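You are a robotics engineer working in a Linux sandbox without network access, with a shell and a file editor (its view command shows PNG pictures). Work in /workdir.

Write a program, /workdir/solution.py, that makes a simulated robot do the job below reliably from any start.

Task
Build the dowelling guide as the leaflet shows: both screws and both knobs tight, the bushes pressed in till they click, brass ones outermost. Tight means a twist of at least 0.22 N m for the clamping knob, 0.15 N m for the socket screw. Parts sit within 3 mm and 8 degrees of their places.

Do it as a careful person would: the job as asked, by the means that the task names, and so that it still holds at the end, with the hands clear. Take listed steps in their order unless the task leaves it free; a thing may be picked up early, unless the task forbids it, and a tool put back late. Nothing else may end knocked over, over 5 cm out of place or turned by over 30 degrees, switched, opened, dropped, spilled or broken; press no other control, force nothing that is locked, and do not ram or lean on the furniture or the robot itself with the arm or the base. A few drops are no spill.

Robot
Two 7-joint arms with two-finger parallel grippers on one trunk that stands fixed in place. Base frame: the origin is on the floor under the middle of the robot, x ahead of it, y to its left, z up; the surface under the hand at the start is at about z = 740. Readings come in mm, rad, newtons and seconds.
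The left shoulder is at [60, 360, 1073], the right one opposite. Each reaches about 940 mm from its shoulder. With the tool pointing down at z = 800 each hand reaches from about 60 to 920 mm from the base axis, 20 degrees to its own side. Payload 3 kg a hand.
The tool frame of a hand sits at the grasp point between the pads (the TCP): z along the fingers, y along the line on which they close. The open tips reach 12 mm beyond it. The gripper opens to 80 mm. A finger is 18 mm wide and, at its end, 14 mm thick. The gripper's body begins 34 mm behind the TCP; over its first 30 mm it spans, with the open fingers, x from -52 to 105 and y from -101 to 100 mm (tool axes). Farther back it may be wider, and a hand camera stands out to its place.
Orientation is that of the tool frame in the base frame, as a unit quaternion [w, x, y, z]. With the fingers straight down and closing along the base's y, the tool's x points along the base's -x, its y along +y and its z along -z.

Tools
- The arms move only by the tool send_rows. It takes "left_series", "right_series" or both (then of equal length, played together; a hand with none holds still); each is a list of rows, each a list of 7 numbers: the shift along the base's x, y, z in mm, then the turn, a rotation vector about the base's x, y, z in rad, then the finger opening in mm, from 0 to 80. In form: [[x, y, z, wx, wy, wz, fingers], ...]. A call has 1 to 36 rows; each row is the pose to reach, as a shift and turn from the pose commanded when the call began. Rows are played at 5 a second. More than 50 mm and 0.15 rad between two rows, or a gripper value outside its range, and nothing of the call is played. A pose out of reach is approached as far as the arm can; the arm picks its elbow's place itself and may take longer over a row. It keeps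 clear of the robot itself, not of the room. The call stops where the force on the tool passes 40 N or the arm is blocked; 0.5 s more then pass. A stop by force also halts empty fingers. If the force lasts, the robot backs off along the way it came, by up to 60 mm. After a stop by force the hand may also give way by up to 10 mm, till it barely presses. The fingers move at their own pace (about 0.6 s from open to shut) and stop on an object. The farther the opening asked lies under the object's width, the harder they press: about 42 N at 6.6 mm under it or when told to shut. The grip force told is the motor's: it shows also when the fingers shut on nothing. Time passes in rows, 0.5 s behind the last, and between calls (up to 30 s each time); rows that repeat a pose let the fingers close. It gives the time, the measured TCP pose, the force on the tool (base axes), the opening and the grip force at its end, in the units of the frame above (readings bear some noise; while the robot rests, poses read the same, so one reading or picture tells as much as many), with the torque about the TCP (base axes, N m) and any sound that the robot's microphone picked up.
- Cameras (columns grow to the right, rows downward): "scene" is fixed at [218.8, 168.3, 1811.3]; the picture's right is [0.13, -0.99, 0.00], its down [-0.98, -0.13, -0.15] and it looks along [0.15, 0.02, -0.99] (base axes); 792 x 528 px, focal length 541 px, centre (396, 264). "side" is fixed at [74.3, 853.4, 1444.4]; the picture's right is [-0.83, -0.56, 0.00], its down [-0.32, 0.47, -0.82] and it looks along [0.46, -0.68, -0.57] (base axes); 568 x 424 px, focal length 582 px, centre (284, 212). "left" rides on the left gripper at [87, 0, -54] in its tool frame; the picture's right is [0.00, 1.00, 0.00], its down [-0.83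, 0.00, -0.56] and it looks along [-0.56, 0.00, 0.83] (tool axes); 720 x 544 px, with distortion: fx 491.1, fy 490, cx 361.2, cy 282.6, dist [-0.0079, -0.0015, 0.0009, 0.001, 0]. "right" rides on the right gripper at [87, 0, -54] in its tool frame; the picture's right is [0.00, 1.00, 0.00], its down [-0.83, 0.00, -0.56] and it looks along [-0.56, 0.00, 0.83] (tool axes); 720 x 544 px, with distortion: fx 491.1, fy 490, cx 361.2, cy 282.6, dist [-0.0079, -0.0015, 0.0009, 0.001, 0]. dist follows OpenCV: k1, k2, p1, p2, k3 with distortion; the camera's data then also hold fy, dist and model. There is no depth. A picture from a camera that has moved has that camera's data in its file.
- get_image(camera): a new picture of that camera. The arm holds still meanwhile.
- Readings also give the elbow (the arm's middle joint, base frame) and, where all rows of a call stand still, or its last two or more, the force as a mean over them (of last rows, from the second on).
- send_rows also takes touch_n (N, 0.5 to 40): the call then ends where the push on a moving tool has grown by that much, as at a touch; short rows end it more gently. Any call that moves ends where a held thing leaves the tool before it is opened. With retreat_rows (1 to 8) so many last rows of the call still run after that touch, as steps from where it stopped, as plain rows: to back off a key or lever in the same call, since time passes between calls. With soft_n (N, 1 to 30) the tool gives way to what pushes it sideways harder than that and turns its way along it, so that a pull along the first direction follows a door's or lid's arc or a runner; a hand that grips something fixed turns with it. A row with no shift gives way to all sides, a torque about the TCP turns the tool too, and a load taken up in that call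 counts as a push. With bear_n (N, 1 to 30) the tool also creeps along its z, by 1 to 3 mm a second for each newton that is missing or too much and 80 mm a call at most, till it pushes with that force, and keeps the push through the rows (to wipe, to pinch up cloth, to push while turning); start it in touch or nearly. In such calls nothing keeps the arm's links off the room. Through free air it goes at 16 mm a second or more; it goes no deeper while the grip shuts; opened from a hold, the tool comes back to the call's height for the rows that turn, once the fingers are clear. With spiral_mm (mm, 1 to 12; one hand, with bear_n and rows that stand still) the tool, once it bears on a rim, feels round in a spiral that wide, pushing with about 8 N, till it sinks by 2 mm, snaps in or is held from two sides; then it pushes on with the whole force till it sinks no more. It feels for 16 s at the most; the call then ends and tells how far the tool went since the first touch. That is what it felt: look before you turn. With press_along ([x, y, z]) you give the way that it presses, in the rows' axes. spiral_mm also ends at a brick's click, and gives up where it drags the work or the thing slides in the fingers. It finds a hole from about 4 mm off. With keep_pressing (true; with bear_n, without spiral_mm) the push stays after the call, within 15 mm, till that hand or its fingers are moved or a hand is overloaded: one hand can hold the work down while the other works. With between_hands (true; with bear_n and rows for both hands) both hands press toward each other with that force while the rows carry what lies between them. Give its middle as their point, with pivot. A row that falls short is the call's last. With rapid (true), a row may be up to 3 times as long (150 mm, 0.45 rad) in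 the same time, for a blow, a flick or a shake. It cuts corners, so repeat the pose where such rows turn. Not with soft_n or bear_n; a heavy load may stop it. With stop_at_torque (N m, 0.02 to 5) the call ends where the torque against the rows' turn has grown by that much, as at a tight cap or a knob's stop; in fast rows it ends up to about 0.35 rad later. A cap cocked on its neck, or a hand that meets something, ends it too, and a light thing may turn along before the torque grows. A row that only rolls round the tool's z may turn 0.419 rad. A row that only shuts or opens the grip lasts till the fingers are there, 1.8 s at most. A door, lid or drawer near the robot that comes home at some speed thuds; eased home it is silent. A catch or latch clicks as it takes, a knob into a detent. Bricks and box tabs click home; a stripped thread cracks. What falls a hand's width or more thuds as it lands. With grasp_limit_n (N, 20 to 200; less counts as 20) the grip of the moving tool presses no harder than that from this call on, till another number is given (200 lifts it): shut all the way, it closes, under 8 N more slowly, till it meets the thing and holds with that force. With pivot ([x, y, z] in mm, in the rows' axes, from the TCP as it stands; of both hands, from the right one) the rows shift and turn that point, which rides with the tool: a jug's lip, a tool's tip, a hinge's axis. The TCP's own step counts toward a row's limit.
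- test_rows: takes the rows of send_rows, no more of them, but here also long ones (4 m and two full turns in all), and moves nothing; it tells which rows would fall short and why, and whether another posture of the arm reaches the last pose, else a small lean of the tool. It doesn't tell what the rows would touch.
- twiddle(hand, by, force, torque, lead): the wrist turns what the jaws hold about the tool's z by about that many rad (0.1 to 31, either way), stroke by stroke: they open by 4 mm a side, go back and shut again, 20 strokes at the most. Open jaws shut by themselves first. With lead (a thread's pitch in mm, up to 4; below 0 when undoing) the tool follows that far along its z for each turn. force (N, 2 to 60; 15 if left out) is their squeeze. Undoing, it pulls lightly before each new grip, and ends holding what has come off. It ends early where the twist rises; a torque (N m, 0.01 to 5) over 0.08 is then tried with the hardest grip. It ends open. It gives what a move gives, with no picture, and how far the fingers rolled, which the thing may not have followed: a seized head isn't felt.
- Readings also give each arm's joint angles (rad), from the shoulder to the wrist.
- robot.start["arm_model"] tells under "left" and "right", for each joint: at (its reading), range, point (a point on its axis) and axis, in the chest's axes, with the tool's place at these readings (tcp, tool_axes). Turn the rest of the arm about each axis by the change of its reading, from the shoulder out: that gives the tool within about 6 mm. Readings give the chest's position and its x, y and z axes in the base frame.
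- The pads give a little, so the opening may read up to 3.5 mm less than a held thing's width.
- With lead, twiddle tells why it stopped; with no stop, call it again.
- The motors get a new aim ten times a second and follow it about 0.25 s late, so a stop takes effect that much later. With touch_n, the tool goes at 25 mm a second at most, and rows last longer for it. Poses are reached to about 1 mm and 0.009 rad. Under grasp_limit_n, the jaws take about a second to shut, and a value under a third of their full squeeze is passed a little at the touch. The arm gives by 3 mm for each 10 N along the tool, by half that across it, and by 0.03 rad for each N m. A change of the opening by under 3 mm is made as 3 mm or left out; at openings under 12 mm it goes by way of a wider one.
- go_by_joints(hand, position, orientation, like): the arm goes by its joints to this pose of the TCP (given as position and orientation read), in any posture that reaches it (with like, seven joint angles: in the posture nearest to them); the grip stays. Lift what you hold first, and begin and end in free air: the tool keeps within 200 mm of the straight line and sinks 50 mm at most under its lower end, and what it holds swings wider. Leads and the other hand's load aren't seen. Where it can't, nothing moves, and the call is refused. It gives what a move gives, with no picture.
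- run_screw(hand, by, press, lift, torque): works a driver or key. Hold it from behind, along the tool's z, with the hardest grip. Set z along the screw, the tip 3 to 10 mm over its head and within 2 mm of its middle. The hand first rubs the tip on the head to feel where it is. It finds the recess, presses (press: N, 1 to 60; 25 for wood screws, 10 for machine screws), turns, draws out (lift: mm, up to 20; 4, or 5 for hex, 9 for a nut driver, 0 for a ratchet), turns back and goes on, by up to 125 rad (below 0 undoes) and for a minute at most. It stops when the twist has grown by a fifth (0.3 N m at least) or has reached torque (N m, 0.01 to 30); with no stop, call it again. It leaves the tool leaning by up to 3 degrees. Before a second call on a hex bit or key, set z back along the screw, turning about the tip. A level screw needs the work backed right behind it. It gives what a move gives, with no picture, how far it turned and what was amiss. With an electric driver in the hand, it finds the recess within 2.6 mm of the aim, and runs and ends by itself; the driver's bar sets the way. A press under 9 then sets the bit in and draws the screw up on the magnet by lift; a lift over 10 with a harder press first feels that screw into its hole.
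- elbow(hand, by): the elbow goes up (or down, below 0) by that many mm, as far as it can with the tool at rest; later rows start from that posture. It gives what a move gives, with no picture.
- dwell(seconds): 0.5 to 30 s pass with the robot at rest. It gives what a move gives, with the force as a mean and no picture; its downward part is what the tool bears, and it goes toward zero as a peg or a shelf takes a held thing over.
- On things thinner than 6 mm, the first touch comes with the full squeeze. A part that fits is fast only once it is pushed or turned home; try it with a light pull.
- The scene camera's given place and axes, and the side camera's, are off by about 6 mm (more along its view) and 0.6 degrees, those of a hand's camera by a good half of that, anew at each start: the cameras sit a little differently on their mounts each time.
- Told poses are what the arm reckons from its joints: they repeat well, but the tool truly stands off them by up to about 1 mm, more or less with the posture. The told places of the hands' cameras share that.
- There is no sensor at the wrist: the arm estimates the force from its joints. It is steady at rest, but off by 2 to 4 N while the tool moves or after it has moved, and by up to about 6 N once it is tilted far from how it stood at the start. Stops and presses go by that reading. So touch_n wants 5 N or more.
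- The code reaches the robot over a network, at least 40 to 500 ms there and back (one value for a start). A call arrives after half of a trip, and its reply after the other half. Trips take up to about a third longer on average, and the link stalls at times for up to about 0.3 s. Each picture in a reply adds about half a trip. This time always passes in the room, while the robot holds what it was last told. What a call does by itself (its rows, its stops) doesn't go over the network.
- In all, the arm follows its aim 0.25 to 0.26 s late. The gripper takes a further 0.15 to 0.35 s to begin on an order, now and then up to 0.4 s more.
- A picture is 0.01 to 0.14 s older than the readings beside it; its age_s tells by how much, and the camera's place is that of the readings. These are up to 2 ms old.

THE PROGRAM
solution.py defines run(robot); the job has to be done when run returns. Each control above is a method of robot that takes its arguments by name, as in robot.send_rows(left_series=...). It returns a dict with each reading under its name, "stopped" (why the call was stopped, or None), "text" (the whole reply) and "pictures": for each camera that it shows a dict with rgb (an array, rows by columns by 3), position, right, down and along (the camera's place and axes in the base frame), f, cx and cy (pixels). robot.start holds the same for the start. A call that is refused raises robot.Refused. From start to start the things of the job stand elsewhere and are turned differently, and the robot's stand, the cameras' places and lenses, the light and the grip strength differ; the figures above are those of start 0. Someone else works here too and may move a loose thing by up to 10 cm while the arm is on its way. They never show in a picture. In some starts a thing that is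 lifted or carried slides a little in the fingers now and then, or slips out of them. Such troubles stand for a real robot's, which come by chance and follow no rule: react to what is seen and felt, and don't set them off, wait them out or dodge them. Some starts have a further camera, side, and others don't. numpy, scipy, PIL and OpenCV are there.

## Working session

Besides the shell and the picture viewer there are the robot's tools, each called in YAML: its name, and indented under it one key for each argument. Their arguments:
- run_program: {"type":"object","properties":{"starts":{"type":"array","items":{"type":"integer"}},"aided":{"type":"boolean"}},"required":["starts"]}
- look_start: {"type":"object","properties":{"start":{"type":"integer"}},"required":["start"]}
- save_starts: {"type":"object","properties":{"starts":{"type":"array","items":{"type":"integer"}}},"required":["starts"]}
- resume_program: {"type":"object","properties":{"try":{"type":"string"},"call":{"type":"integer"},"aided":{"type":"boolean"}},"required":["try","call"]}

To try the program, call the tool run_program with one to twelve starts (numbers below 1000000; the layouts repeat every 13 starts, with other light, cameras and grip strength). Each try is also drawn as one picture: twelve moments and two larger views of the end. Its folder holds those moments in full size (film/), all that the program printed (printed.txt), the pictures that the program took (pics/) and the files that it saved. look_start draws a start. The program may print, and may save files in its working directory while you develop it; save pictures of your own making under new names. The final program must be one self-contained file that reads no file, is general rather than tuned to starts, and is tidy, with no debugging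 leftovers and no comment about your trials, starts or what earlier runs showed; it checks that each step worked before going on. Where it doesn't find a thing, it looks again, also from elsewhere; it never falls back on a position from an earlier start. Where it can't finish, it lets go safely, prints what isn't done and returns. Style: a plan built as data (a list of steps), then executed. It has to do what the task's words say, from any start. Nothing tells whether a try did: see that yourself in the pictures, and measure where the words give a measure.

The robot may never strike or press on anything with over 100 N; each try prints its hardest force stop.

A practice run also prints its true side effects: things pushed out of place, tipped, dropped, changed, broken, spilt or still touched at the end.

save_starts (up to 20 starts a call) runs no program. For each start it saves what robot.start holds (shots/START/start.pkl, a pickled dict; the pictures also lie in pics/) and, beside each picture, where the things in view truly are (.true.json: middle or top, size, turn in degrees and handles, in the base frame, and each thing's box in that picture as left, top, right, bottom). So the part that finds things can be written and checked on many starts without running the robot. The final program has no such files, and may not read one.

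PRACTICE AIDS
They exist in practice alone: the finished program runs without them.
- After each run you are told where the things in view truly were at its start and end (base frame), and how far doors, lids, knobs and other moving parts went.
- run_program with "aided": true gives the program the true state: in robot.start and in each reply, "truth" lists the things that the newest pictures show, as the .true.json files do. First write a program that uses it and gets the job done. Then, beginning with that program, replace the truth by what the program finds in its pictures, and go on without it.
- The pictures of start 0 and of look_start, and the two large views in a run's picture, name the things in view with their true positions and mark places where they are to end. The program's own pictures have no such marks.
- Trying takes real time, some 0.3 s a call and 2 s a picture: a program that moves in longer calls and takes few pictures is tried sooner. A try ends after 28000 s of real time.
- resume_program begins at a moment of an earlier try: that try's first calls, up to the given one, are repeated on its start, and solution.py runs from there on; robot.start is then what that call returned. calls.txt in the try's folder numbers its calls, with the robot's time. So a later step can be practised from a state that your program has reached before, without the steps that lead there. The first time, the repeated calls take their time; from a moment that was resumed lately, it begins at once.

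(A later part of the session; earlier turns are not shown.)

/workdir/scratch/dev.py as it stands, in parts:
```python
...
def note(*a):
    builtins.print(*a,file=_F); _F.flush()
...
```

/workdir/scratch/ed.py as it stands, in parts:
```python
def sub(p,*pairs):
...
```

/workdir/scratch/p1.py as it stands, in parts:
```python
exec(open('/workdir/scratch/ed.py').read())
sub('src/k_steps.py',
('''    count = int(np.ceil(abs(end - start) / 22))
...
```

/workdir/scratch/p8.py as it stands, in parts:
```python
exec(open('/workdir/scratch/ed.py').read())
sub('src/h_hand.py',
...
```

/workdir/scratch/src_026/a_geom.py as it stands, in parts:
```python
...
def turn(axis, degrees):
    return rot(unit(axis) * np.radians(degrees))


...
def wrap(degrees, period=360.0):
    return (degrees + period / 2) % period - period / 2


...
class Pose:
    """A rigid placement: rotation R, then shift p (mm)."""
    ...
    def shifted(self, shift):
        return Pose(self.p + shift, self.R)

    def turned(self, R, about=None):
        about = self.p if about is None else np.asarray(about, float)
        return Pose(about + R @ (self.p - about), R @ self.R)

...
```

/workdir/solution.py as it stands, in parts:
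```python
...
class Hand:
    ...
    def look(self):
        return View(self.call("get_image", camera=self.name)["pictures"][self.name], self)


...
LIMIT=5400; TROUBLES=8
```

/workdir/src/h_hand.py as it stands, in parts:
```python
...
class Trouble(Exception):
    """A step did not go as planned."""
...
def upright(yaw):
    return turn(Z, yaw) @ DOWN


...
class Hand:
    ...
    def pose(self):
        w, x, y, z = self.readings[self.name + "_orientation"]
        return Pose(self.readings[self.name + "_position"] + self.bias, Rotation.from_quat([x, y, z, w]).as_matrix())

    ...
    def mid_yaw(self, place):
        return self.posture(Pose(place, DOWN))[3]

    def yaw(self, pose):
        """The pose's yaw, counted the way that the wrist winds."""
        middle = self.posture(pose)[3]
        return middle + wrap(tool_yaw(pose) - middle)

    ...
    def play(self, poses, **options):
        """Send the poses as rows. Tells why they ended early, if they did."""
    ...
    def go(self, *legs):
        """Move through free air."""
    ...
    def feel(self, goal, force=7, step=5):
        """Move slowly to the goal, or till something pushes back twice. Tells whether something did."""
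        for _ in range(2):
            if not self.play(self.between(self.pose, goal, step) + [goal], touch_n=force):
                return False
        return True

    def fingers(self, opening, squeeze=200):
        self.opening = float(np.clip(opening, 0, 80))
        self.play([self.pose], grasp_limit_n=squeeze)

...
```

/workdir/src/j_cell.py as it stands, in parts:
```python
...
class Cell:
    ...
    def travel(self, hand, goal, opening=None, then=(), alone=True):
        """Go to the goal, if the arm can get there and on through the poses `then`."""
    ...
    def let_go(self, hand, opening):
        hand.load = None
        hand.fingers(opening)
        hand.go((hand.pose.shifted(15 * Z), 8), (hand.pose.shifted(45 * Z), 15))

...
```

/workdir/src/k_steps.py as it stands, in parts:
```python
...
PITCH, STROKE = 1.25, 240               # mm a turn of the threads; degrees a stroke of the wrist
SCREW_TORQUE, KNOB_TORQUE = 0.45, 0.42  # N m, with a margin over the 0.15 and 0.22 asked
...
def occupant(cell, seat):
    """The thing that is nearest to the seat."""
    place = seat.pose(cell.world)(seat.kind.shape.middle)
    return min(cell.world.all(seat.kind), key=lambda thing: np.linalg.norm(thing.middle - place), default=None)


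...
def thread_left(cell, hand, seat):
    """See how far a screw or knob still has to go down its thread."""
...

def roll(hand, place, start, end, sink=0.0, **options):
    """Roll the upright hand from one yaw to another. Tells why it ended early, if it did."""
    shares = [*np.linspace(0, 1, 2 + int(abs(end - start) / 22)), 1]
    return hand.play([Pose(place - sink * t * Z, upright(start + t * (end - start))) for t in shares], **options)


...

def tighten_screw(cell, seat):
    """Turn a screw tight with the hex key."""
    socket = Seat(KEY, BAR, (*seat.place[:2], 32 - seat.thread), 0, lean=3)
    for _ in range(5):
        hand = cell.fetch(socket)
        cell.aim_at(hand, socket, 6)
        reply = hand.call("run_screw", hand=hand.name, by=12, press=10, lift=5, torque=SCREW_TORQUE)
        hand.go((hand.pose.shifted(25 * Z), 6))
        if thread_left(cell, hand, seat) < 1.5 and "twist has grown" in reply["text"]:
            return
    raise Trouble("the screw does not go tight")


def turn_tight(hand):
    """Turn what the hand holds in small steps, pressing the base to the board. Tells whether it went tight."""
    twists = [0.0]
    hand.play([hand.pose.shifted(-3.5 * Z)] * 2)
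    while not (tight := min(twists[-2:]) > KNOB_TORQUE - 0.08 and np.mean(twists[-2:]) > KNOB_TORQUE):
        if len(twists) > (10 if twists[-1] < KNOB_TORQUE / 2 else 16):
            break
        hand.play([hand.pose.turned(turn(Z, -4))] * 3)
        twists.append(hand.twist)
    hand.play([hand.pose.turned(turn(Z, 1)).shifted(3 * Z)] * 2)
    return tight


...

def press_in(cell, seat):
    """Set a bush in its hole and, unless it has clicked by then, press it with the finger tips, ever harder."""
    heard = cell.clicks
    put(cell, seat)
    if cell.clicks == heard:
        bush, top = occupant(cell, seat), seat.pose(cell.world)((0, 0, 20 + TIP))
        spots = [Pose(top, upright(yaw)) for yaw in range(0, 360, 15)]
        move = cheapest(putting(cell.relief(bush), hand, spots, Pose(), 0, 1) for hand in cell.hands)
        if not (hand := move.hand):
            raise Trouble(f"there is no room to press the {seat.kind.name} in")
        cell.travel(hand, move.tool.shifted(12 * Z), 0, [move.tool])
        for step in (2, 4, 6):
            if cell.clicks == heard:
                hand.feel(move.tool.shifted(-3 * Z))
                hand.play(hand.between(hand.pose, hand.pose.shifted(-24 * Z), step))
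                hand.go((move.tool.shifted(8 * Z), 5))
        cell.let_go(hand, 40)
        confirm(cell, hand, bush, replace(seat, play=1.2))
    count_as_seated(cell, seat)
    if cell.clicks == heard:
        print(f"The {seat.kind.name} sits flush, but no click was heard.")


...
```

```bash
cd /workdir && cat src/j_cell.py
```

```text
# ---------------------------------------------------------------- the robot at its work place

CRUISE = TABLE + 112    # the fingers, and what they carry, travel above this level
ACROSS_GRAIN = turn(Z, 40) @ X  # stereo needs its baseline slanted to the grain of the wood


@dataclass(frozen=True)
class Seat:
    """Where a part goes, in the frame of its anchor. It is guided over the last `entry` mm of its way down, and
    in once it is within `play` of the place. The hand may lean by `lean` degrees, and lets go `drop` mm early.
    From the place it may be screwed down by `thread` mm."""
    kind: Kind
    anchor: Kind
    place: tuple
    entry: float
    play: float = 3.0
    lean: float = 23.0
    drop: float = 0.0
    thread: float = 0.0
    yaw: float = None

    def pose(self, world):
        return world.the(self.anchor).pose @ Pose(self.place, turn(Z, self.yaw or 0))

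    def goals(self, world, rise=0.0):
        pose = self.pose(world).shifted((self.drop + rise) * Z)
        return [pose @ likeness for likeness in self.kind.likenesses()] if self.yaw is None else [pose]


def nearest_turn(poses, pose):
    return max(poses, key=lambda other: np.trace(other.R @ pose.R.T))


class Cell:
    """Looks, moves, takes things and puts them down."""

    def __init__(self, robot):
        readings = dict(robot.start)
        self.hands = [Hand(robot, readings, name) for name in ("left", "right")]
        self.world, self.centre, self.surveys = World(), None, 0
        self.shunned = []   # closing directions of the grips that failed in this step

    @property
    def clicks(self):
        return sum(hand.clicks for hand in self.hands)

    def other(self, hand):
        return self.hands[hand is self.hands[0]]

    def relief(self, *without):
        return self.world.relief(*without, *(hand.load for hand in self.hands))

    # ------------------------------------------------------------ moving

    def together(self, *goals):
        """Move both hands at once, high above the table."""
        paths = [hand.between(hand.pose, goal, 45) for hand, goal in zip(self.hands, goals)]
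        count = max(map(len, paths)) + 1
        for first in range(0, count, 36):
            rows = {hand.name + "_series": hand.rows((path + path[-1:] * count)[first:min(count, first + 36)])
                    for hand, path in zip(self.hands, paths)}
            if self.hands[0].call("send_rows", **rows)["stopped"]:
                raise Trouble("a hand met something on its way")

    def route(self, hand, goal, opening=0):
        """Legs that lead up, across at a level that clears everything, and down to the goal."""
        relief, start = self.relief(), hand.pose
        points = np.vstack([BODY_SKIN, finger_skin(0, round(max(hand.width, opening)))[::3]])
        if hand.load:
            points = np.vstack([points, hand.grasp(hand.load.shape.sample)])
        for level in np.arange(CRUISE, CRUISE + 300, 8):
            up, across = (Pose((*pose.p[:2], max(pose.p[2], level)), pose.R) for pose in (start, goal))
            swept = np.array([pose(points) for pose in [up] + hand.between(up, across, 20)])
            if swept[..., 2].min() >= CRUISE and relief.gap(swept, 12).min() > 10:
                return [(up, 25), (across, 42), (goal, 12)]
        raise Trouble(f"the {hand.name} hand has no free way")

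    def rest(self, hand, afresh=False):
        """Send a hand home, and have its arm unwind there if need be."""
        if not near(hand.pose, hand.home, 30, 20):
            legs = self.route(hand, hand.home)
            hand.go(*legs[:3 if hand.reaches(legs) else 1])
        if afresh or hand.wound_up or not near(hand.pose, hand.home, 30, 20):
            hand.unwind()

    def park(self):
        for hand in sorted(self.hands, key=lambda hand: -hand.pose.p[2]):
            self.rest(hand)

    def travel(self, hand, goal, opening=None, then=(), alone=True):
        """Go to the goal, if the arm can get there and on through the poses `then`."""
        if alone:
            self.rest(self.other(hand))
        for afresh in (False, True):
            if afresh:
                self.rest(hand, afresh)
            up, *legs = self.route(hand, goal, opening or 0)
            if hand.reaches([up, *legs, *((pose, 25) for pose in then)]):
                break
        else:
            hand.barred += [goal, *then]
            raise OutOfReach(f"the {hand.name} hand cannot get to its place")
        if opening is None:
            return hand.go(up, *legs)
        if up[0].p[2] > hand.pose.p[2] + 1:
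            hand.go(up)
        hand.opening = opening
        hand.go(*legs)

    # ------------------------------------------------------------ looking

    def find_plate(self, views):
        """The rough pose of the blue plate, from views that all show it."""
        points = np.pad(Relief.ground_plan(2), ((0, 0), (0, 0), (0, 1)), constant_values=TABLE + 22)
        share = np.mean([view.sees(points) * BLUE.match(view.tints(points)) for view in views], axis=0) ** 2
        for clarity, cell, yaw in peaks(share, 1, 40, 208, 1):
            if clarity > 0.15:
                return Pose(points[cell] - 10 * Z, turn(Z, yaw))
        return None

    def calibrate(self):
        """Work out, from views of the blue plate, how each camera sits and how the two arms' readings differ."""
        for hand in self.hands:
            hand.opening = 20.0
        for x, y in ((0, 0), (0, 130), (0, -130), (90, 0), (-60, 0)):
            self.together(*(Pose((390 + x, y + 200 * hand.side, 1100), turn(Z, -35 * hand.side) @ turn(Y, 5) @ DOWN)
                            for hand in self.hands))
            firsts = [hand.look() for hand in self.hands]
            if rough := self.find_plate(firsts):
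                break
        else:
            raise Trouble("the blue plate is not to be seen")
        plates, slack = [], (20, 20, 0.1, 0.01, 0.01, 5)
        for hand, first in zip(self.hands, firsts):
            views = []
            for ahead, aside, distance, yaw, lean in ((0, 0, 230, 50, 5), (20, 0, 250, 0, 30), (-20, 130, 320, -20, 22),
                                                      (40, 0, 240, -90, 0), (40, 0, 250, -140, 25)):
                pose = viewpoint(rough.p + (ahead, aside * hand.side, 10), distance, yaw * hand.side, lean)
                self.together(*(pose if one is hand else one.home for one in self.hands))
                views.append(hand.look())
            plate = self.find_plate(views) or rough
            plate = fit(PLATE.shape, plate, views, slack, (28, 20, 14, 10, 6, 4, 3, 2), calibrate=True)
            first.remount(views[0].mount)
            plate = fit(PLATE.shape, plate, views + [first], slack, (8, 6, 4, 3, 2, 2, 2), calibrate=True)
            if np.mean([agreement(PLATE.shape, plate, [view]) for view in views]) < 0.6:
                raise Trouble(f"the {hand.name} camera's views of the plate do not agree")
            border = plate(lattice((-45, -35, 35), np.arange(-100, 101, 10), [0]).reshape(-1, 3))
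            hand.mount = first.mount
            hand.white = hand.white + np.median(np.vstack([view.tints(border[view.sees(border)]) for view in views]), axis=0)[:2]
            plates.append(plate.p)
        for hand, place in zip(self.hands, plates):
            hand.bias = hand.bias + np.mean(plates, axis=0) - place
        self.centre = np.mean(plates, axis=0) + 58 * X

    def photograph(self):
        """Pairs of views that cover the work place and the leaflets. Each time they are from elsewhere."""
        self.park()
        slant, shift = ((0, 0), (30, 25), (-30, -25), (-12, 40))[self.surveys % 4]
        self.surveys += 1
        pairs = []
        for hand in self.hands[::-1]:
            hand.opening = 20.0
            for target, *aim in (((10 + 110 * hand.side + shift, 0, 0), 350, slant, 18 - 4 * hand.side),
                                 ((300, 150, 100), 400, 0, -18), ((120 + shift, 190, 0), 350, slant, 14),
                                 ((-100 + shift, 190, 0), 350, slant, 22)):
                pose = viewpoint(self.centre + np.multiply(target, (1, hand.side, 1)), *aim)
                across = unit(np.cross((pose @ CAMERA).axis, ACROSS_GRAIN))
                pairs.append([])
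                for step in (-25, 25):
                    self.together(*(pose.shifted(step * across) if one is hand else one.home for one in self.hands))
                    pairs[-1].append(hand.look())
        return pairs

    def survey(self, *needed):
        """See where everything is: from above, then from close by where in doubt. Again if needed kinds are missing."""
        world = self.world
        if self.centre is None:
            self.calibrate()
        for _ in range(3):
            survey = Survey(world, self.centre, self.photograph())
            doubts = survey.run()
            for kind in world.missing():
                for thing in [thing for thing in doubts if thing.kind is kind and world.vacant(kind, thing.pose)][:3]:
                    if kind in world.missing() and self.inspect(thing, SURE) and world.vacant(kind, thing.pose):
                        world.add(kind, thing.pose)
            survey.mark_clutter()
            self.centre = next((board.pose.p + 12 * Z for board in world.all(BOARD)), self.centre)
            missing = [kind.name for kind in world.missing() if kind in (BOARD, BASE, *needed)]
            if not missing:
                return
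        raise Trouble("not to be found: " + ", ".join(missing))

    def refit(self, thing, views):
        """Correct a thing's pose from new views. Tells whether they show it."""
        kind, others = self.world.looks(thing.kind), self.world.beside(thing)
        flat = min(thing.pose.tilt, 180 - thing.pose.tilt) < 0.5 or thing.seated
        slack, best = (3, 3, 0.01, 0.01, 0.01, 5) if flat else (1.5, 1.5, 0.2, 1, 1, 3), (0, None)
        for doubt, reaches in ((0, (10, 6, 4, 3, 2)), (0.12, (30, 22, 15, 10, 6, 4, 3, 2))):
            if best[0] < SURE:
                pose = fit(kind.shape, thing.pose, views, slack, reaches, others)
                best = likeliest([best, (merit(kind, pose, views, others) - doubt, pose)])
        seen = best[0] > (FAIR if best[1] and not kind.grips and near(best[1], thing.pose, 2.5, 2) else LIKELY)
        if seen:
            self.world.update(thing, best[1])
        return seen

    def refit_seat(self, seat, view):
        """Correct the pose of what the seat is in. Tells whether the view shows it."""
        kinds = dict.fromkeys((STAND if seat.anchor is STAND else BASE, seat.anchor))
        return any([self.refit(self.world.the(kind), [view]) for kind in kinds])

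    def refit_load(self, hand, *views):
        """Correct where the load sits in the fingers, if enough of it shows."""
        thing, others, best = hand.load, [hand.as_obstacle()] * (len(views) > 1), (0, None)
        if sum(len(outline(thing.shape, thing.pose, view, others)[0]) for view in views) < 24:
            return
        slack = (0.4, 0.4, 1, 1.5, 4, 1.5) if thing.kind.grips[0].thin else (0.25, 0.2, 1, 0.3, 2, 0.3)
        for slide in (0, 4, -3, 8):
            if best[0] < SURE:
                pose = fit(thing.shape, thing.pose.shifted(-slide * Z), views, slack,
                           (14, 10, 6, 4, 3, 3) if slide else (10, 6, 4, 3, 3), others, hand.pose.R)
                best = likeliest([best, (merit(thing.kind, pose, views, others) - 0.15 * bool(slide), pose)])
        if best[0] < 0.6 * LIKELY:
            raise Trouble(f"the {thing.kind.name} does not sit in the fingers as it should")
        thing.pose, hand.grasp = best[1], hand.pose.inv() @ best[1]

    def viewpoints(self, hand, place):
        """Poses from which a hand can see a place from different sides."""
        relief, found = self.relief(), []
        for off in (100, 0, -100):
            poses = (viewpoint(place, distance, hand.mid_yaw(place) + off + more, lean)
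                     for distance in (190, 230, 280, 340) for lean in (4, 20, -12) for more in (0, 25, -25))
            found += islice((pose for pose in poses if hand.effort(pose) < 9 and has_room(relief, pose.R, pose.p, 0, 80, 10, 15)), 1)
        return found

    def inspect(self, thing, least=LIKELY):
        """Work out a thing's pose anew from close views. Tells whether it is still about where it was."""
        world, views = self.world, []
        kind, place, others = world.looks(thing.kind), thing.pose(thing.kind.landmark), world.beside(thing)
        plans = [(hand, self.viewpoints(hand, place)) for hand in self.hands]
        hand, poses = min(plans, key=lambda plan: sum(plan[0].effort(pose) - 20 for pose in plan[1]))
        for pose in poses:
            self.travel(hand, pose, None if hand.load else 30)
            views.append(hand.look())
        if not views:
            return False
        ground = world.relief(thing, *(other for other in others if other.kind.grips and not other.seated))
        best = settle(kind, thing.pose, views, ground, others)
        for tilts in (kind.tilts, kind.all_tilts):
            if best[0] < SURE + 0.1:
                best = likeliest([best, search(kind, place, thing.pose.yaw, tilts, views, ground, others)])
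        if best[0] > least:
            world.update(thing, best[1])
        return best[0] > least

    # ------------------------------------------------------------ taking

    def plan_pick(self, thing, seat=None):
        """The best grip on a thing: one that puts it in the seat, or lets the other hand take over, or sets it aside."""
        relief, goals, kind = self.relief(thing), seat and seat.goals(self.world, -1.2), thing.kind
        takes = cache(lambda hand: straight_takes(relief, self.other(hand), kind, goals))
        if not kind.period and 1 < thing.pose.tilt < 179:
            across = unit(np.cross(Z, thing.pose.axis))
            thing.pose = Pose(thing.pose.p, np.column_stack([across, np.cross(thing.pose.axis, across), thing.pose.axis]))

        def off_axis(R):
            return min(angle(R[:, 2], -Z), angle(R[:, 2], Z) if kind.flips else 180)

        routes = ((0, lambda R: off_axis(R) <= seat.lean, lambda hand, held, width: putting(relief, hand, goals, held, width, seat.lean).cost),
                  (30, lambda R: angle(R[:, 2], -Z) > 72 or kind.flips, lambda hand, held, width: passing(hand, held, width, takes(hand)).cost),
                  (70, lambda R: True, lambda hand, held, width: 0.1 * off_axis(held.R)))
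        best = Move(200)
        for toll, wanted, onward in routes if seat else routes[-1:]:
            if toll < best.cost:
                move = picking(relief, self.hands, thing, wanted, onward, self.shunned, best.cost - toll)
                best = replace(move, cost=move.cost + toll) if move.tool else best
        return best

    def plan_drag(self, thing):
        """The best way to slide a thing to where it can be taken. Small loose parts in the way go along."""
        small = [other for other in self.world.beside(thing) if other.kind.tumbles and not other.seated]
        fixed, relief, best = self.relief(thing, *small), self.relief(thing), (np.inf,)
        ways = sorted(drags(fixed, relief, self.hands, thing), key=lambda way: way[0] - 0.3 * np.linalg.norm(way[3]))
        for cost, hand, tool, shift in ways[:24]:
            moved = Thing(thing.kind, thing.pose.shifted(shift))
            bumps = relief.gap(moved.pose(moved.shape.sample), 1) < fixed.gap(moved.pose(moved.shape.sample), 1) - 2
            cost, bound = cost + 15 * bumps, 60 - 0.3 * np.linalg.norm(shift)
            cost += picking(fixed if bumps else relief, self.hands, moved, lambda R: True, lambda *_: 0, (),
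                            min(bound, best[0] - cost)).cost
            if cost < best[0] - 0.01:
                best = cost, hand, tool, shift
        return best[1:]

    def make_room(self, thing):
        """Slide a thing out to where it can be taken, or else take away a small part beside it."""
        if plan := self.plan_drag(thing):
            self.drag(*plan)
            return self.survey(thing.kind)
        gaps = {other: np.linalg.norm(other.middle - thing.middle) - thing.shape.radius
                for other in self.world.beside(thing) if other.kind.tumbles and not other.seated}
        for other in sorted(gaps, key=gaps.get):
            if gaps[other] < 70 and self.plan_pick(other).tool:
                return self.set_aside(self.pick(lambda: [other]))
        raise Trouble(f"the {thing.kind.name} lies where the fingers cannot get at it")

    def drag(self, hand, tool, shift):
        self.travel(hand, tool.shifted(60 * Z), 0, [tool, tool.shifted(shift)])
        hand.go((tool.shifted(40 * Z), 8))
        hand.feel(tool.shifted(-4 * Z), 6, 4)
        pressed = hand.pose.shifted(-2.5 * Z)
        hand.play([pressed] * 2 + hand.between(pressed, pressed.shifted(shift), 4) + [pressed.shifted(shift)], touch_n=25)
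        hand.go((hand.pose.shifted(8 * Z), 4), (hand.pose.shifted(40 * Z), 10))

    def close_on(self, hand, thing, move):
        """Shut the fingers, which stand about at the move's pose, and check what they find."""
        hand.fingers(0)
        if not move.width - 4.5 < hand.width < move.width + 1.5:
            found = hand.width
            hand.fingers(move.opening)
            raise Trouble(f"the fingers shut to {found:.1f} mm on the {thing.kind.name}")
        off = hand.pose.inv()(move.tool.p) * (1, 0, 1)
        hand.load, hand.grasp, hand.load_width = thing, Pose(off) @ move.held.inv(), hand.width

    def approach(self, choice, seat):
        """Bring a hand over the first thing of the choice that can be taken, and see that it still lies there.
        Tells the thing and the move that takes it."""
        inspected = []
        for _ in range(9):
            things = choice()
            plans = ((thing, self.plan_pick(thing, seat)) for thing in things)
            thing, move = next((plan for plan in plans if plan[1].tool), (things[0], Move()))
            if thing not in inspected and (thing.pose.tilt > 0.5 or not move.tool or self.shunned):
                inspected.append(thing)
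                if not self.inspect(thing):
                    raise Trouble(f"the {thing.kind.name} is no longer where it was")
            elif not move.tool:
                self.make_room(thing)
                inspected.clear()
            else:
                was = thing.pose
                self.travel(move.hand, backed(move.tool, 42), move.opening, [move.tool, move.tool.shifted(60 * Z)])
                if not self.refit(thing, [move.hand.look()]):
                    raise Trouble(f"the {thing.kind.name} is no longer where it was")
                if np.linalg.norm(thing.middle - was(thing.shape.middle)) < 3:
                    return thing, replace(move, tool=thing.pose @ was.inv() @ move.tool)
        raise Trouble(f"the {thing.kind.name} does not keep still")

    def pick(self, choice, seat=None):
        """Take one of the things that choice() lists. Tells the hand that holds it."""
        thing, move = self.approach(choice, seat)
        hand = move.hand
        self.shunned.append(move.tool.R[:, 1])
        hand.go((backed(move.tool, 30), 8))
        bite = thing.pose(thing.shape.sample)[:, 2].max() - move.tool(TIP * Z)[2]
        if hand.feel(move.tool.shifted(-np.clip(6 - bite, 0, 3) * Z)):
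            if not near(hand.pose, move.tool, 3):
                raise Trouble(f"the fingers met something on their way to the {thing.kind.name}")
            hand.play([hand.pose.shifted(0.4 * Z)])
        self.close_on(hand, thing, move)
        hand.go((hand.pose.shifted(24 * Z), 6), (hand.pose.shifted(50 * Z), 13))
        self.refit_load(hand, hand.look())
        self.shunned.pop()
        return hand

    def hand_over(self, giver, take):
        """Pass the giver's load to the other hand."""
        thing, taker = giver.load, take.hand
        given = take.tool @ take.held.inv() @ giver.grasp.inv()
        self.travel(giver, given, then=[backed(given, 150)])
        view = giver.look()
        self.travel(taker, backed(take.tool, 150), take.opening, [take.tool], alone=False)
        try:
            taker.go((backed(take.tool, 70), 25), (backed(take.tool, 50), 10))
            self.refit_load(giver, view, taker.look())
            take.tool = thing.pose @ take.held
            taker.go((backed(take.tool, 28), 8))
            if taker.feel(take.tool) and not near(taker.pose, take.tool, 2.5):
                raise Trouble(f"the hands met in passing the {thing.kind.name}")
            self.close_on(taker, thing, take)
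        except Trouble:
            taker.go((backed(taker.pose, 150), 15))
            raise
        giver.load = None
        giver.fingers(giver.width + 13)
        giver.go((backed(giver.pose, 30), 10), (backed(giver.pose, 150), 30))
        self.rest(giver)
        self.refit_load(taker, taker.look())

    def plan_put(self, hand, seat):
        return putting(self.relief(), hand, seat.goals(self.world, 1), hand.grasp.inv(), round(hand.load_width + 1), seat.lean + 7)

    def spares(self, seat):
        """The loose things that go to the seat, the nearest first."""
        if not self.world.loose(seat.kind):
            self.survey(seat.kind)
        place = seat.pose(self.world).p
        return sorted(self.world.loose(seat.kind), key=lambda thing: np.linalg.norm(thing.middle - place))

    def fetch(self, seat):
        """Get a part into a hand such that it can be put at the seat. Tells that hand."""
        for _ in range(6):
            hand = next((hand for hand in self.hands if hand.load), None) or self.pick(lambda: self.spares(seat), seat)
            if self.plan_put(hand, seat).tool:
                return hand
            takes = straight_takes(self.relief(), self.other(hand), seat.kind, seat.goals(self.world, -1.2))
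            take = passing(hand, hand.grasp.inv(), round(hand.load_width + 1), takes)
            if take.tool:
                self.hand_over(hand, take)
            else:
                self.set_aside(hand, seat)
        raise Trouble(f"no grip on the {seat.kind.name} will put it in place")

    # ------------------------------------------------------------ putting

    def let_go(self, hand, opening):
        hand.load = None
        hand.fingers(opening)
        hand.go((hand.pose.shifted(15 * Z), 8), (hand.pose.shifted(45 * Z), 15))

    def lay_downs(self, hand):
        """Moves that lay the load down in a way that it will stay, first where the board has the most room."""
        kind, relief, board = hand.load.kind, self.relief(), self.world.the(BOARD).pose
        level = board.p[2] + 12
        room = cv2.distanceTransform((np.abs(relief.at(Relief.ground_plan()) - level) < 1).astype(np.uint8), cv2.DIST_L2, 3)
        places = board(lattice(np.arange(-140, 101, 20), np.arange(-210, 211, 20), [12]).reshape(-1, 3))
        places = sorted(places, key=lambda p: 0.03 * np.linalg.norm(p - hand.load.middle) - min(room[Relief.cells(p)], 55))
        straight = Pose(R=DOWN @ hand.grasp.R)
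        tilt = next((tilt for tilt in kind.tilts + (180,) * kind.flips if abs(tilt - straight.tilt) < 48), straight.tilt)
        rest = swing(straight.axis, turn(Z, heading(straight.axis)) @ turn(Y, tilt) @ Z) @ straight.R
        lowest = np.vstack([kind.shape.sample, hand.grasp.inv()(finger_skin(round(hand.width), round(hand.width) + 12))])
        for k, place in enumerate(places[:150]):
            poses = [Pose(place - R @ kind.shape.middle, R) for R in (turn(Z, yaw) @ rest for yaw in range(k % 6 * 15, 360, 90))]
            poses = [pose.shifted((level + 3 - pose(lowest)[:, 2].min()) * Z) for pose in poses]
            poses = [pose for pose in poses if relief.gap(pose(kind.shape.sample), 10) > 2]
            if (move := putting(relief, hand, poses, hand.grasp.inv(), round(hand.load_width + 1), 48)).tool:
                yield move

    def set_aside(self, hand, seat=None):
        """Lay the load down, if possible where it can be taken again in a way that gets it to the seat."""
        moves = list(islice(self.lay_downs(hand), 12 if seat else 1))
        if not moves:
            raise Trouble(f"there is no room to lay the {hand.load.kind.name} down")
        laid = (Thing(hand.load.kind, move.tool.shifted(-3 * Z) @ hand.grasp) for move in moves)
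        move = next((move for move, thing in zip(moves, laid) if seat and self.plan_pick(thing, seat).cost < 70), moves[0])
        self.travel(hand, move.tool.shifted(20 * Z), then=[move.tool])
        hand.feel(move.tool.shifted(-8 * Z))
        self.let_go(hand, move.opening)

    def aim_at(self, hand, seat, clearance):
        """Bring the load over the seat, by sight, to that height above its entry. Tells the move that seats it."""
        world, move = self.world, self.plan_put(hand, seat)
        if not move.tool:
            raise Trouble(f"the {seat.kind.name} has shifted in the fingers")
        self.travel(hand, move.tool.shifted(max(CRUISE - seat.pose(world).p[2], seat.entry + 25) * Z), then=[move.tool])
        for look in range(4):
            view, before = hand.look(), move.tool
            self.refit_load(hand, view)
            hidden = look and seat.kind is BAR
            if not hidden and not self.refit_seat(seat, view) and look == 0:
                raise Trouble(f"the {seat.anchor.name} is no longer where it was")
            move.tool = nearest_turn(seat.goals(world), hand.load.pose) @ hand.grasp.inv()
            over = move.tool.shifted((seat.entry + clearance) * Z)
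            hand.go(*[(Pose((*over.p[:2], hand.pose.p[2]), over.R), 10)] * (look == 0), (over, 10))
            if look and near(move.tool, before, 1.5):
                break
        return move

    def lower(self, hand, seat):
        """Let the load down into the seat, feeling round where it catches. Tells the opening that frees it."""
        for _ in range(3):
            move = self.aim_at(hand, seat, 5)
            level, caught = move.tool.p[2], np.inf
            hand.feel(move.tool.shifted(-(0 if seat.drop else 2) * Z))
            for spiral in (False, True, False, True, False):
                if hand.pose.p[2] <= level + seat.play or spiral and hand.pose.p[2] > caught - 1:
                    break
                if spiral:
                    caught = hand.pose.p[2]
                    hand.play([hand.pose] * 3, bear_n=10, spiral_mm=3, press_along=[0, 0, -1])
                else:
                    hand.feel(Pose((*hand.pose.p[:2], level - 1), hand.pose.R), force=10)
            if hand.pose.p[2] <= level + seat.play:
                return move.opening
            hand.go((Pose((*hand.pose.p[:2], level + seat.entry + 12), hand.pose.R), 5))
        raise Trouble(f"the {seat.kind.name} does not go in")
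```

```bash
cd /workdir && cp -r src scratch/src_029 && cat scratch/ed.py && cat src/e_kinds.py | sed -n 60,140p && python3 - <<'E'
exec(open('/workdir/scratch/ed.py').read())
sub('src/k_steps.py',
(('def roll(hand','def tighten_screw'),'''def roll(hand, place, end, sink=0.0, **options):
    """Roll the upright hand about a place to the yaw `end`. Tells why it ended early, if it did."""
    start = hand.yaw(hand.pose)
    shares = [*np.linspace(0, 1, 2 + int(abs(end - start) / 22)), 1]
    return hand.play([Pose(place - sink * t * Z, upright(start + t * (end - start))) for t in shares], **options)


def screw_down(cell, seat, level, squeeze, stroke):
    """Work a screw or knob down its thread, the TCP `level` mm above its foot: grip it, have stroke(hand, thread left)
    turn it, let go and wind the wrist back, till a stroke tells that it was the last. Tells the thread then left."""
    thing, width = occupant(cell, seat), seat.kind.grips[0].width
    start = thing.pose.p + level * Z
    sweeps = {hand: [Pose(start, upright(hand.mid_yaw(start) + off)) for off in (118, 0, 118 - STROKE)] for hand in cell.hands}
    hand = min(sweeps, key=lambda hand: sum(map(hand.effort, sweeps[hand])))
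    first = hand.mid_yaw(start) + 118
    cell.travel(hand, Pose(start + 40 * Z, upright(first)), width + 12, sweeps[hand])
    left = thread_left(cell, hand, seat)
    first += wrap(thing.pose.yaw - first, seat.kind.period or 1)
    lowest = seat.pose(cell.world).p + (level - seat.thread) * Z
    hand.go((Pose(lowest + (left + 28) * Z, upright(first)), 8))
    if hand.feel(Pose(lowest + left * Z, upright(first))):
        raise Trouble(f"the fingers met something on their way to the {seat.kind.name}")
    for _ in range(20):
        hand.fingers(0, squeeze)
        if abs(hand.width - width) > 4:
            raise Trouble(f"the fingers missed the {seat.kind.name}")
        done, last = stroke(hand, left), hand.yaw(hand.pose)
        left -= PITCH * (first - last) / 360
        thing.pose = Pose(lowest + (max(left, 0) - level) * Z, turn(Z, last))
        if done:
            cell.let_go(hand, width + 12)
            return thread_left(cell, hand, seat)
        if left < -3:
            break
        hand.fingers(width + 12)
        first += wrap(last - first, seat.kind.period or 1)
        roll(hand, lowest + max(left, 0) * Z, first)
    raise Trouble(f"the {seat.kind.name} does not go down its thread")


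def spin(hand, way):
    """Spin what the hand holds `way` mm down its thread, or as far as one stroke goes. Tells whether it resisted."""
    degrees = min(STROKE, 360 * way / PITCH)
    return roll(hand, hand.pose.p, hand.yaw(hand.pose) - degrees, PITCH * degrees / 360, stop_at_torque=0.2)


def screw_stroke(hand, left):
    return spin(hand, left + 0.5) and left < 1 or left + 0.4 < PITCH * STROKE / 360


def run_screw_in(cell, seat):
    """Run a screw in with a light grip, which slips once the head is down."""
    if not any(screw_down(cell, seat, 37.5, 20, screw_stroke) < 0.7 for _ in range(3)):
        raise Trouble("the screw does not go in")


'''),
(('def turn_tight','def press_in'),'''def knob_stroke(hand, left):
    """The base is loose and would swing round with a knob that goes tight. So the last of the thread is taken in small
    steps, pressing the base to the board and feeling the twist after each. Tells whether the knob is tight."""
    if left > 1:
        spin(hand, left - 0.7)
        return False
    twists, end, tight = [], hand.yaw(hand.pose) - STROKE + 12, False
    hand.play([hand.pose.shifted(-7 * Z)] * 3)
    while not tight and hand.yaw(hand.pose) > end:
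        hand.play([hand.pose.turned(turn(Z, -4 if hand.twist > 0.25 else -10))] * 3)
        twists.append(hand.twist)
        tight = len(twists) > 1 and min(twists[-2:]) > KNOB_TORQUE or len(twists) > 7 and min(twists[-8:]) > 0.3
    hand.play([hand.pose.turned(turn(Z, 1)).shifted(6.5 * Z)] * 3)
    return tight


def tighten_knob(cell, seat):
    if not any(screw_down(cell, seat, 25.5, 200, knob_stroke) < 1.5 for _ in range(3)):
        raise Trouble("the knob does not go tight")


'''))
E
grep -n "STEP 15" runs/025_start0/trace.txt runs/025_start5/trace.txt; ls runs/025_start0; sed -n 215,222p runs/025_start0/calls.txt | cut -c1-150
```

```text
def sub(p,*pairs):
    p='/workdir/'+p; s=open(p).read()
    for a,b in pairs:
        if isinstance(a,tuple):
            i=s.index(a[0]); j=s.index(a[1],i) if a[1] else len(s); s=s[:i]+b+s[j:]
        else:
            assert s.count(a)==1,(p,a,s.count(a)); s=s.replace(a,b)
    open(p,'w').write(s)
    count: int = 1
    period: float = 180
    flips: bool = False
    tilts: tuple = (0,)
    tumbles: bool = False
    grips: tuple = ()

    @property
    def all_tilts(self):
        return np.arange(0, 91 if self.flips else 181, 15) if self.tumbles else self.tilts

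    @property
    def landmark(self):
        """The point by which it is found."""
        return 101 * Z if self is KEY else self.shape.middle

    def likenesses(self):
        """The turns that leave it looking the same."""
        ends = [Pose()] + [Pose(2 * self.shape.middle, turn(Y, 180))] * self.flips
        return [Pose(R=turn(Z, spin)) @ end for end in ends for spin in np.arange(0, 360, self.period or 15)]


PLY, BIRCH, WOOD = Paint(0, 0, 0.035), Paint(0, 0, 0.08, -0.9), Paint(0.115, 0.105, 0.045)
METAL, CHROME = Paint(-0.07, -0.19, 0.05, -0.9), Paint(-0.07, -0.18, 0.055, -1.2)
CHARCOAL, BLACK = Paint(-0.07, -0.19, 0.08, -1.9, -0.55), Paint(-0.01, -0.07, 0.14, brightest=-0.85)
BLUE, RED, YELLOW = Paint(-0.82, -0.81, 0.3), Paint(0.7, 0.18, 0.2), Paint(0.16, 0.7, 0.17)
ANY_COLOUR = Paint(0, 0, 9)


def bush(name, bore, paint):
    shape = Shape(1.5, Prism(circle(7), 0, 10, [circle(bore)], 0.8), Prism(circle(9.9), 10, 19.8, [circle(bore)], 0.8))
    return Kind(name, shape, 0.76, paint, [Spot(20, 20, 16)], count=2, period=0, tilts=(0, 180), tumbles=True,
                grips=(Grip(19.8, 10.5, 19.3), Grip(14, 0.5, 9.5)))


BOARD = Kind("work board", Shape(8, Prism(oblong(370, 500), 0, 3), Prism(oblong(330, 490), 3, 12)),
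             0.8, PLY, [Spot(330, 490)])
BASE = Kind("base", Shape(3, Prism(oblong(92, 216), 0, 23, [circle(4.2, 28, y) for y in (-46, 46)]),
                          Prism(oblong(92, 216), 23, 26, [oblong(23, 141, 28)]),
                          *(Prism(circle(4, -20, y), 26, 72, rounding=1) for y in (-86, 86))),
            0.72, WOOD, [Spot(92, 216, 24)], period=360)
STAND = Kind("stand", Shape(3, Prism(oblong(48, 168), 0, 22, [circle(4.4, 0, -68.5), circle(4.4, 0, -23.5), circle(3.7, 0, 65)])),
             0.75, WOOD, [Spot(48, 168, 24)], period=360)
REST = Kind("washer rest", Shape(3, Prism(oblong(32, 100), 0, 4), Prism(oblong(12, 100), 4, 14)),
            0.65, WOOD, [Spot(32, 100)])
PLATE = Kind("guide plate", Shape(3, Prism(oblong(40, 208), 0, 10, [circle(7.1, 0, y) for y in (-54, -18, 18, 54)]
                                           + [circle(4.3, 0, y) for y in (-86, 86)])),
             0.85, BLUE, [Spot(40, 208)], grips=(Grip(40, 0, 10, (0, 180), 20, (0, -36, 36)),))
BAR = Kind("stop bar", Shape(3, Prism(oblong(22, 140), 0, 18, [circle(4.4, 0, y) for y in (-46, 46)], 0.4)),
           0.7, METAL, [Spot(22, 140, 16)], flips=True, tilts=(0, 90),
           grips=(Grip(22, 0, 18, (0, 180), 20, tuple(range(-60, 61, 15))),))
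KEY = Kind("hex key", Shape(2, Prism(circle(3.2, lobes=0.25), 0, 90), Prism(rounded(16, 56, 5.2), 90, 112, rounding=5.2)),
           0.73, RED, [Spot(16, 56, 90), Spot(16, 56)], tilts=(0, 87), grips=(Grip(16, 95, 107, (0, 180), 20), Grip(6.4, 55, 85)))
KNOB = Kind("knob", Shape(2, Prism(circle(9.1), 0, 13, [circle(4)], 0.5), Prism(circle(17.7, lobes=2.95), 13, 26, (), 1.5)),
            0.78, CHARCOAL, [Spot(36, 36, 24)], count=2, period=60, tilts=(0, 180), tumbles=True,
            grips=(Grip(37.6, 14, 25, tuple(range(30, 360, 60)), 18), Grip(18.2, 0.5, 12.5)))
SCREW = Kind("socket screw", Shape(1.5, Prism(circle(4), 0, 24, (), 2.1), Prism(circle(6.5), 24, 32, [circle(3.2)], 0.5)),
             0.7, BLACK, [Spot(10, 32, 6)], count=2, period=0, tilts=(84,), tumbles=True,
             grips=(Grip(13, 24.5, 31.5), Grip(8, 1, 23), Grip(32, 0, 32, (), 7)))
WASHER = Kind("washer", Shape(1.5, Prism(circle(12), 0, 2, [circle(4.4)], 0.3)),
              0.82, METAL, [Spot(24, 24, 3)], count=2, period=0, flips=True, tumbles=True, grips=(Grip(24, 0, 2),))
SPACER = Kind("spacer", Shape(2, Prism(oblong(30, 30), 0, 22, [circle(4.4)], 0.3)),
              0.86, BIRCH, [Spot(33, 33, 22, bump=True)], count=2, period=90, flips=True, tumbles=True,
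              grips=(Grip(30, 0, 22, (0, 90, 180, 270), 30),))
BRASS, STEEL = bush("brass bush", 4, YELLOW), bush("steel bush", 5, CHROME)
KINDS = (BOARD, BASE, STAND, REST, PLATE, BAR, KEY, KNOB, BRASS, WASHER, STEEL, SCREW, SPACER)


@dataclass(eq=False)
class Thing:
    kind: Kind
    pose: Pose
    seated: bool = False

    @property
    def shape(self):
        return self.kind.shape

    @property
    def middle(self):
        return self.pose(self.shape.middle)
runs/025_start0/trace.txt:307:STEP 15 tighten a knob call 220 t 322.8 real 440
runs/025_start5/trace.txt:319:STEP 15 tighten a knob call 234 t 391.1 real 549
calls.txt
film
film.png
log.pkl
pics
printed.txt
solution.py
state1.pkl
state10.pkl
state11.pkl
state12.pkl
state13.pkl
state14.pkl
state15.pkl
state16.pkl
state17.pkl
state18.pkl
state19.pkl
state20.pkl
state21.pkl
state22.pkl
state9.pkl
trace.txt
215 317.4 s send_rows
216 318.5 s send_rows
217 320.2 s send_rows
218 321.8 s send_rows
219 322.8 s send_rows
220 322.9 s get_image
221 323.3 s test_rows
222 327.3 s send_rows
```

```bash
cd /workdir && python3 - <<'E'
exec(open('/workdir/scratch/ed.py').read())
sub('src/k_steps.py',
('''    first = hand.mid_yaw(start) + 118
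    cell.travel(hand, Pose(start + 40 * Z, upright(first)), width + 12, sweeps[hand])
    left = thread_left(cell, hand, seat)
    first += wrap(thing.pose.yaw - first, seat.kind.period or 1)
''','''    wound, period = hand.mid_yaw(start) + 118, seat.kind.period or 1
    cell.travel(hand, Pose(start + 40 * Z, upright(wound)), width + 12, sweeps[hand])
    left = thread_left(cell, hand, seat)
    first = wound + wrap(thing.pose.yaw - wound, period)
'''),
('''        first += wrap(last - first, seat.kind.period or 1)
''','''        first = wound + wrap(last - wound, period)
'''))
E
cat > scratch/exp1.txt <<'E'
RESUME="/workdir/runs/025_start0/state15.pkl"; UNTIL=16; LIMIT=1500
def knob_stroke(hand, left):
    note('left',left)
    if left > 1:
        spin(hand, left - 0.7)
        return False
    twists, end, tight = [], hand.yaw(hand.pose) - STROKE + 12, False
    hand.play([hand.pose.shifted(-7 * Z)] * 3)
    while not tight and hand.yaw(hand.pose) > end:
        hand.play([hand.pose.turned(turn(Z, -4 if hand.twist > 0.25 else -10))] * 3)
        twists.append(hand.twist)
        if hand.twist>0.3:
            hand.look(); note('TRUTH',round(hand.yaw(hand.pose),1),[{k:v for k,v in t.items() if k in ('centre','yaw')} for t in SPY.truth if 'guide base' in t['name'] or 'knob' in t['name']])
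        tight = len(twists) > 1 and min(twists[-2:]) > 0.85 or len(twists) > 9 and min(twists[-10:]) > 0.3
    hand.play([hand.pose.turned(turn(Z, 1)).shifted(6.5 * Z)] * 3)
    return tight
E
cat src/*.py scratch/dev.py scratch/exp1.txt > solution.py; python3 -m py_compile solution.py
```

```text
(no output)
```

resume_program:
  try: "025_start0"
  call: 220
  aided: true

```text
start 0: the program ran to its end; ended at 537 s after 147 calls; force stops 0; side effects: none; picture: runs/030_start0/film.png
truly, at the start (base frame, mm): dowelling guide base middle [481.0, 115.0, 788.0], turned -90.0 degrees; aluminium stop bar middle [576.0, 126.0, 761.0], turned -86.0 degrees; blue guide plate middle [382.0, 115.0, 757.0], turned -90.0 degrees; spacer block middle [345.0, 270.0, 763.0], turned -128.0 degrees; wide washer middle [492.0, 300.0, 767.0], turned -90.0 degrees; spacer block middle [620.0, -22.0, 754.0], turned 90.0 degrees; wide washer middle [548.0, 300.0, 767.0], turned -90.0 degrees; clamping knob middle [423.0, 313.0, 765.0], turned 9.0 degrees; socket screw middle [627.0, 123.0, 746.0], turned 168.0 degrees; clamping knob middle [286.0, 197.0, 765.0], turned -164.0 degrees; socket screw middle [332.0, -100.0, 757.0], turned -105.0 degrees; brass bush middle [265.0, 75.0, 753.0], turned -3.0 degrees; steel bush middle [263.0, -12.0, 753.0], turned 12.0 degrees; steel bush middle [530.0, 249.0, 762.0], turned 71.0 degrees; brass bush middle [324.0, -6.0, 762.0], turned -56.0 degrees; t-handle hex key middle [582.0, -75.0, 810.0], turned -90.0 degrees
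truly, at the end (base frame, mm): dowelling guide base middle [479.0, 116.0, 788.0], turned -91.0 degrees; aluminium stop bar middle [507.0, 115.0, 784.0], turned -91.0 degrees; blue guide plate middle [459.0, 116.0, 805.0], turned -91.0 degrees; spacer block middle [461.0, 202.0, 789.0], turned 178.0 degrees; wide washer middle [460.0, 203.0, 811.0], turned 172.0 degrees; spacer block middle [457.0, 31.0, 789.0], turned 89.0 degrees; wide washer middle [457.0, 30.0, 811.0], turned -179.0 degrees; clamping knob middle [461.0, 202.0, 825.0], turned -54.0 degrees; socket screw middle [627.0, 123.0, 746.0], turned 168.0 degrees; clamping knob middle [287.0, 197.0, 765.0], turned -164.0 degrees; socket screw middle [332.0, -101.0, 757.0], turned -105.0 degrees; brass bush middle [265.0, 75.0, 753.0], turned -3.0 degrees; steel bush middle [263.0, -12.0, 753.0], turned 12.0 degrees; steel bush middle [531.0, 248.0, 762.0], turned 71.0 degrees; brass bush middle [325.0, -6.0, 762.0], turned -56.0 degrees; parts board middle [441.0, 115.0, 747.0], turned -90.0 degrees
The dowelling guide is built.
last step 16 calls 367 sim 537.2 real 548 cpu 2
```

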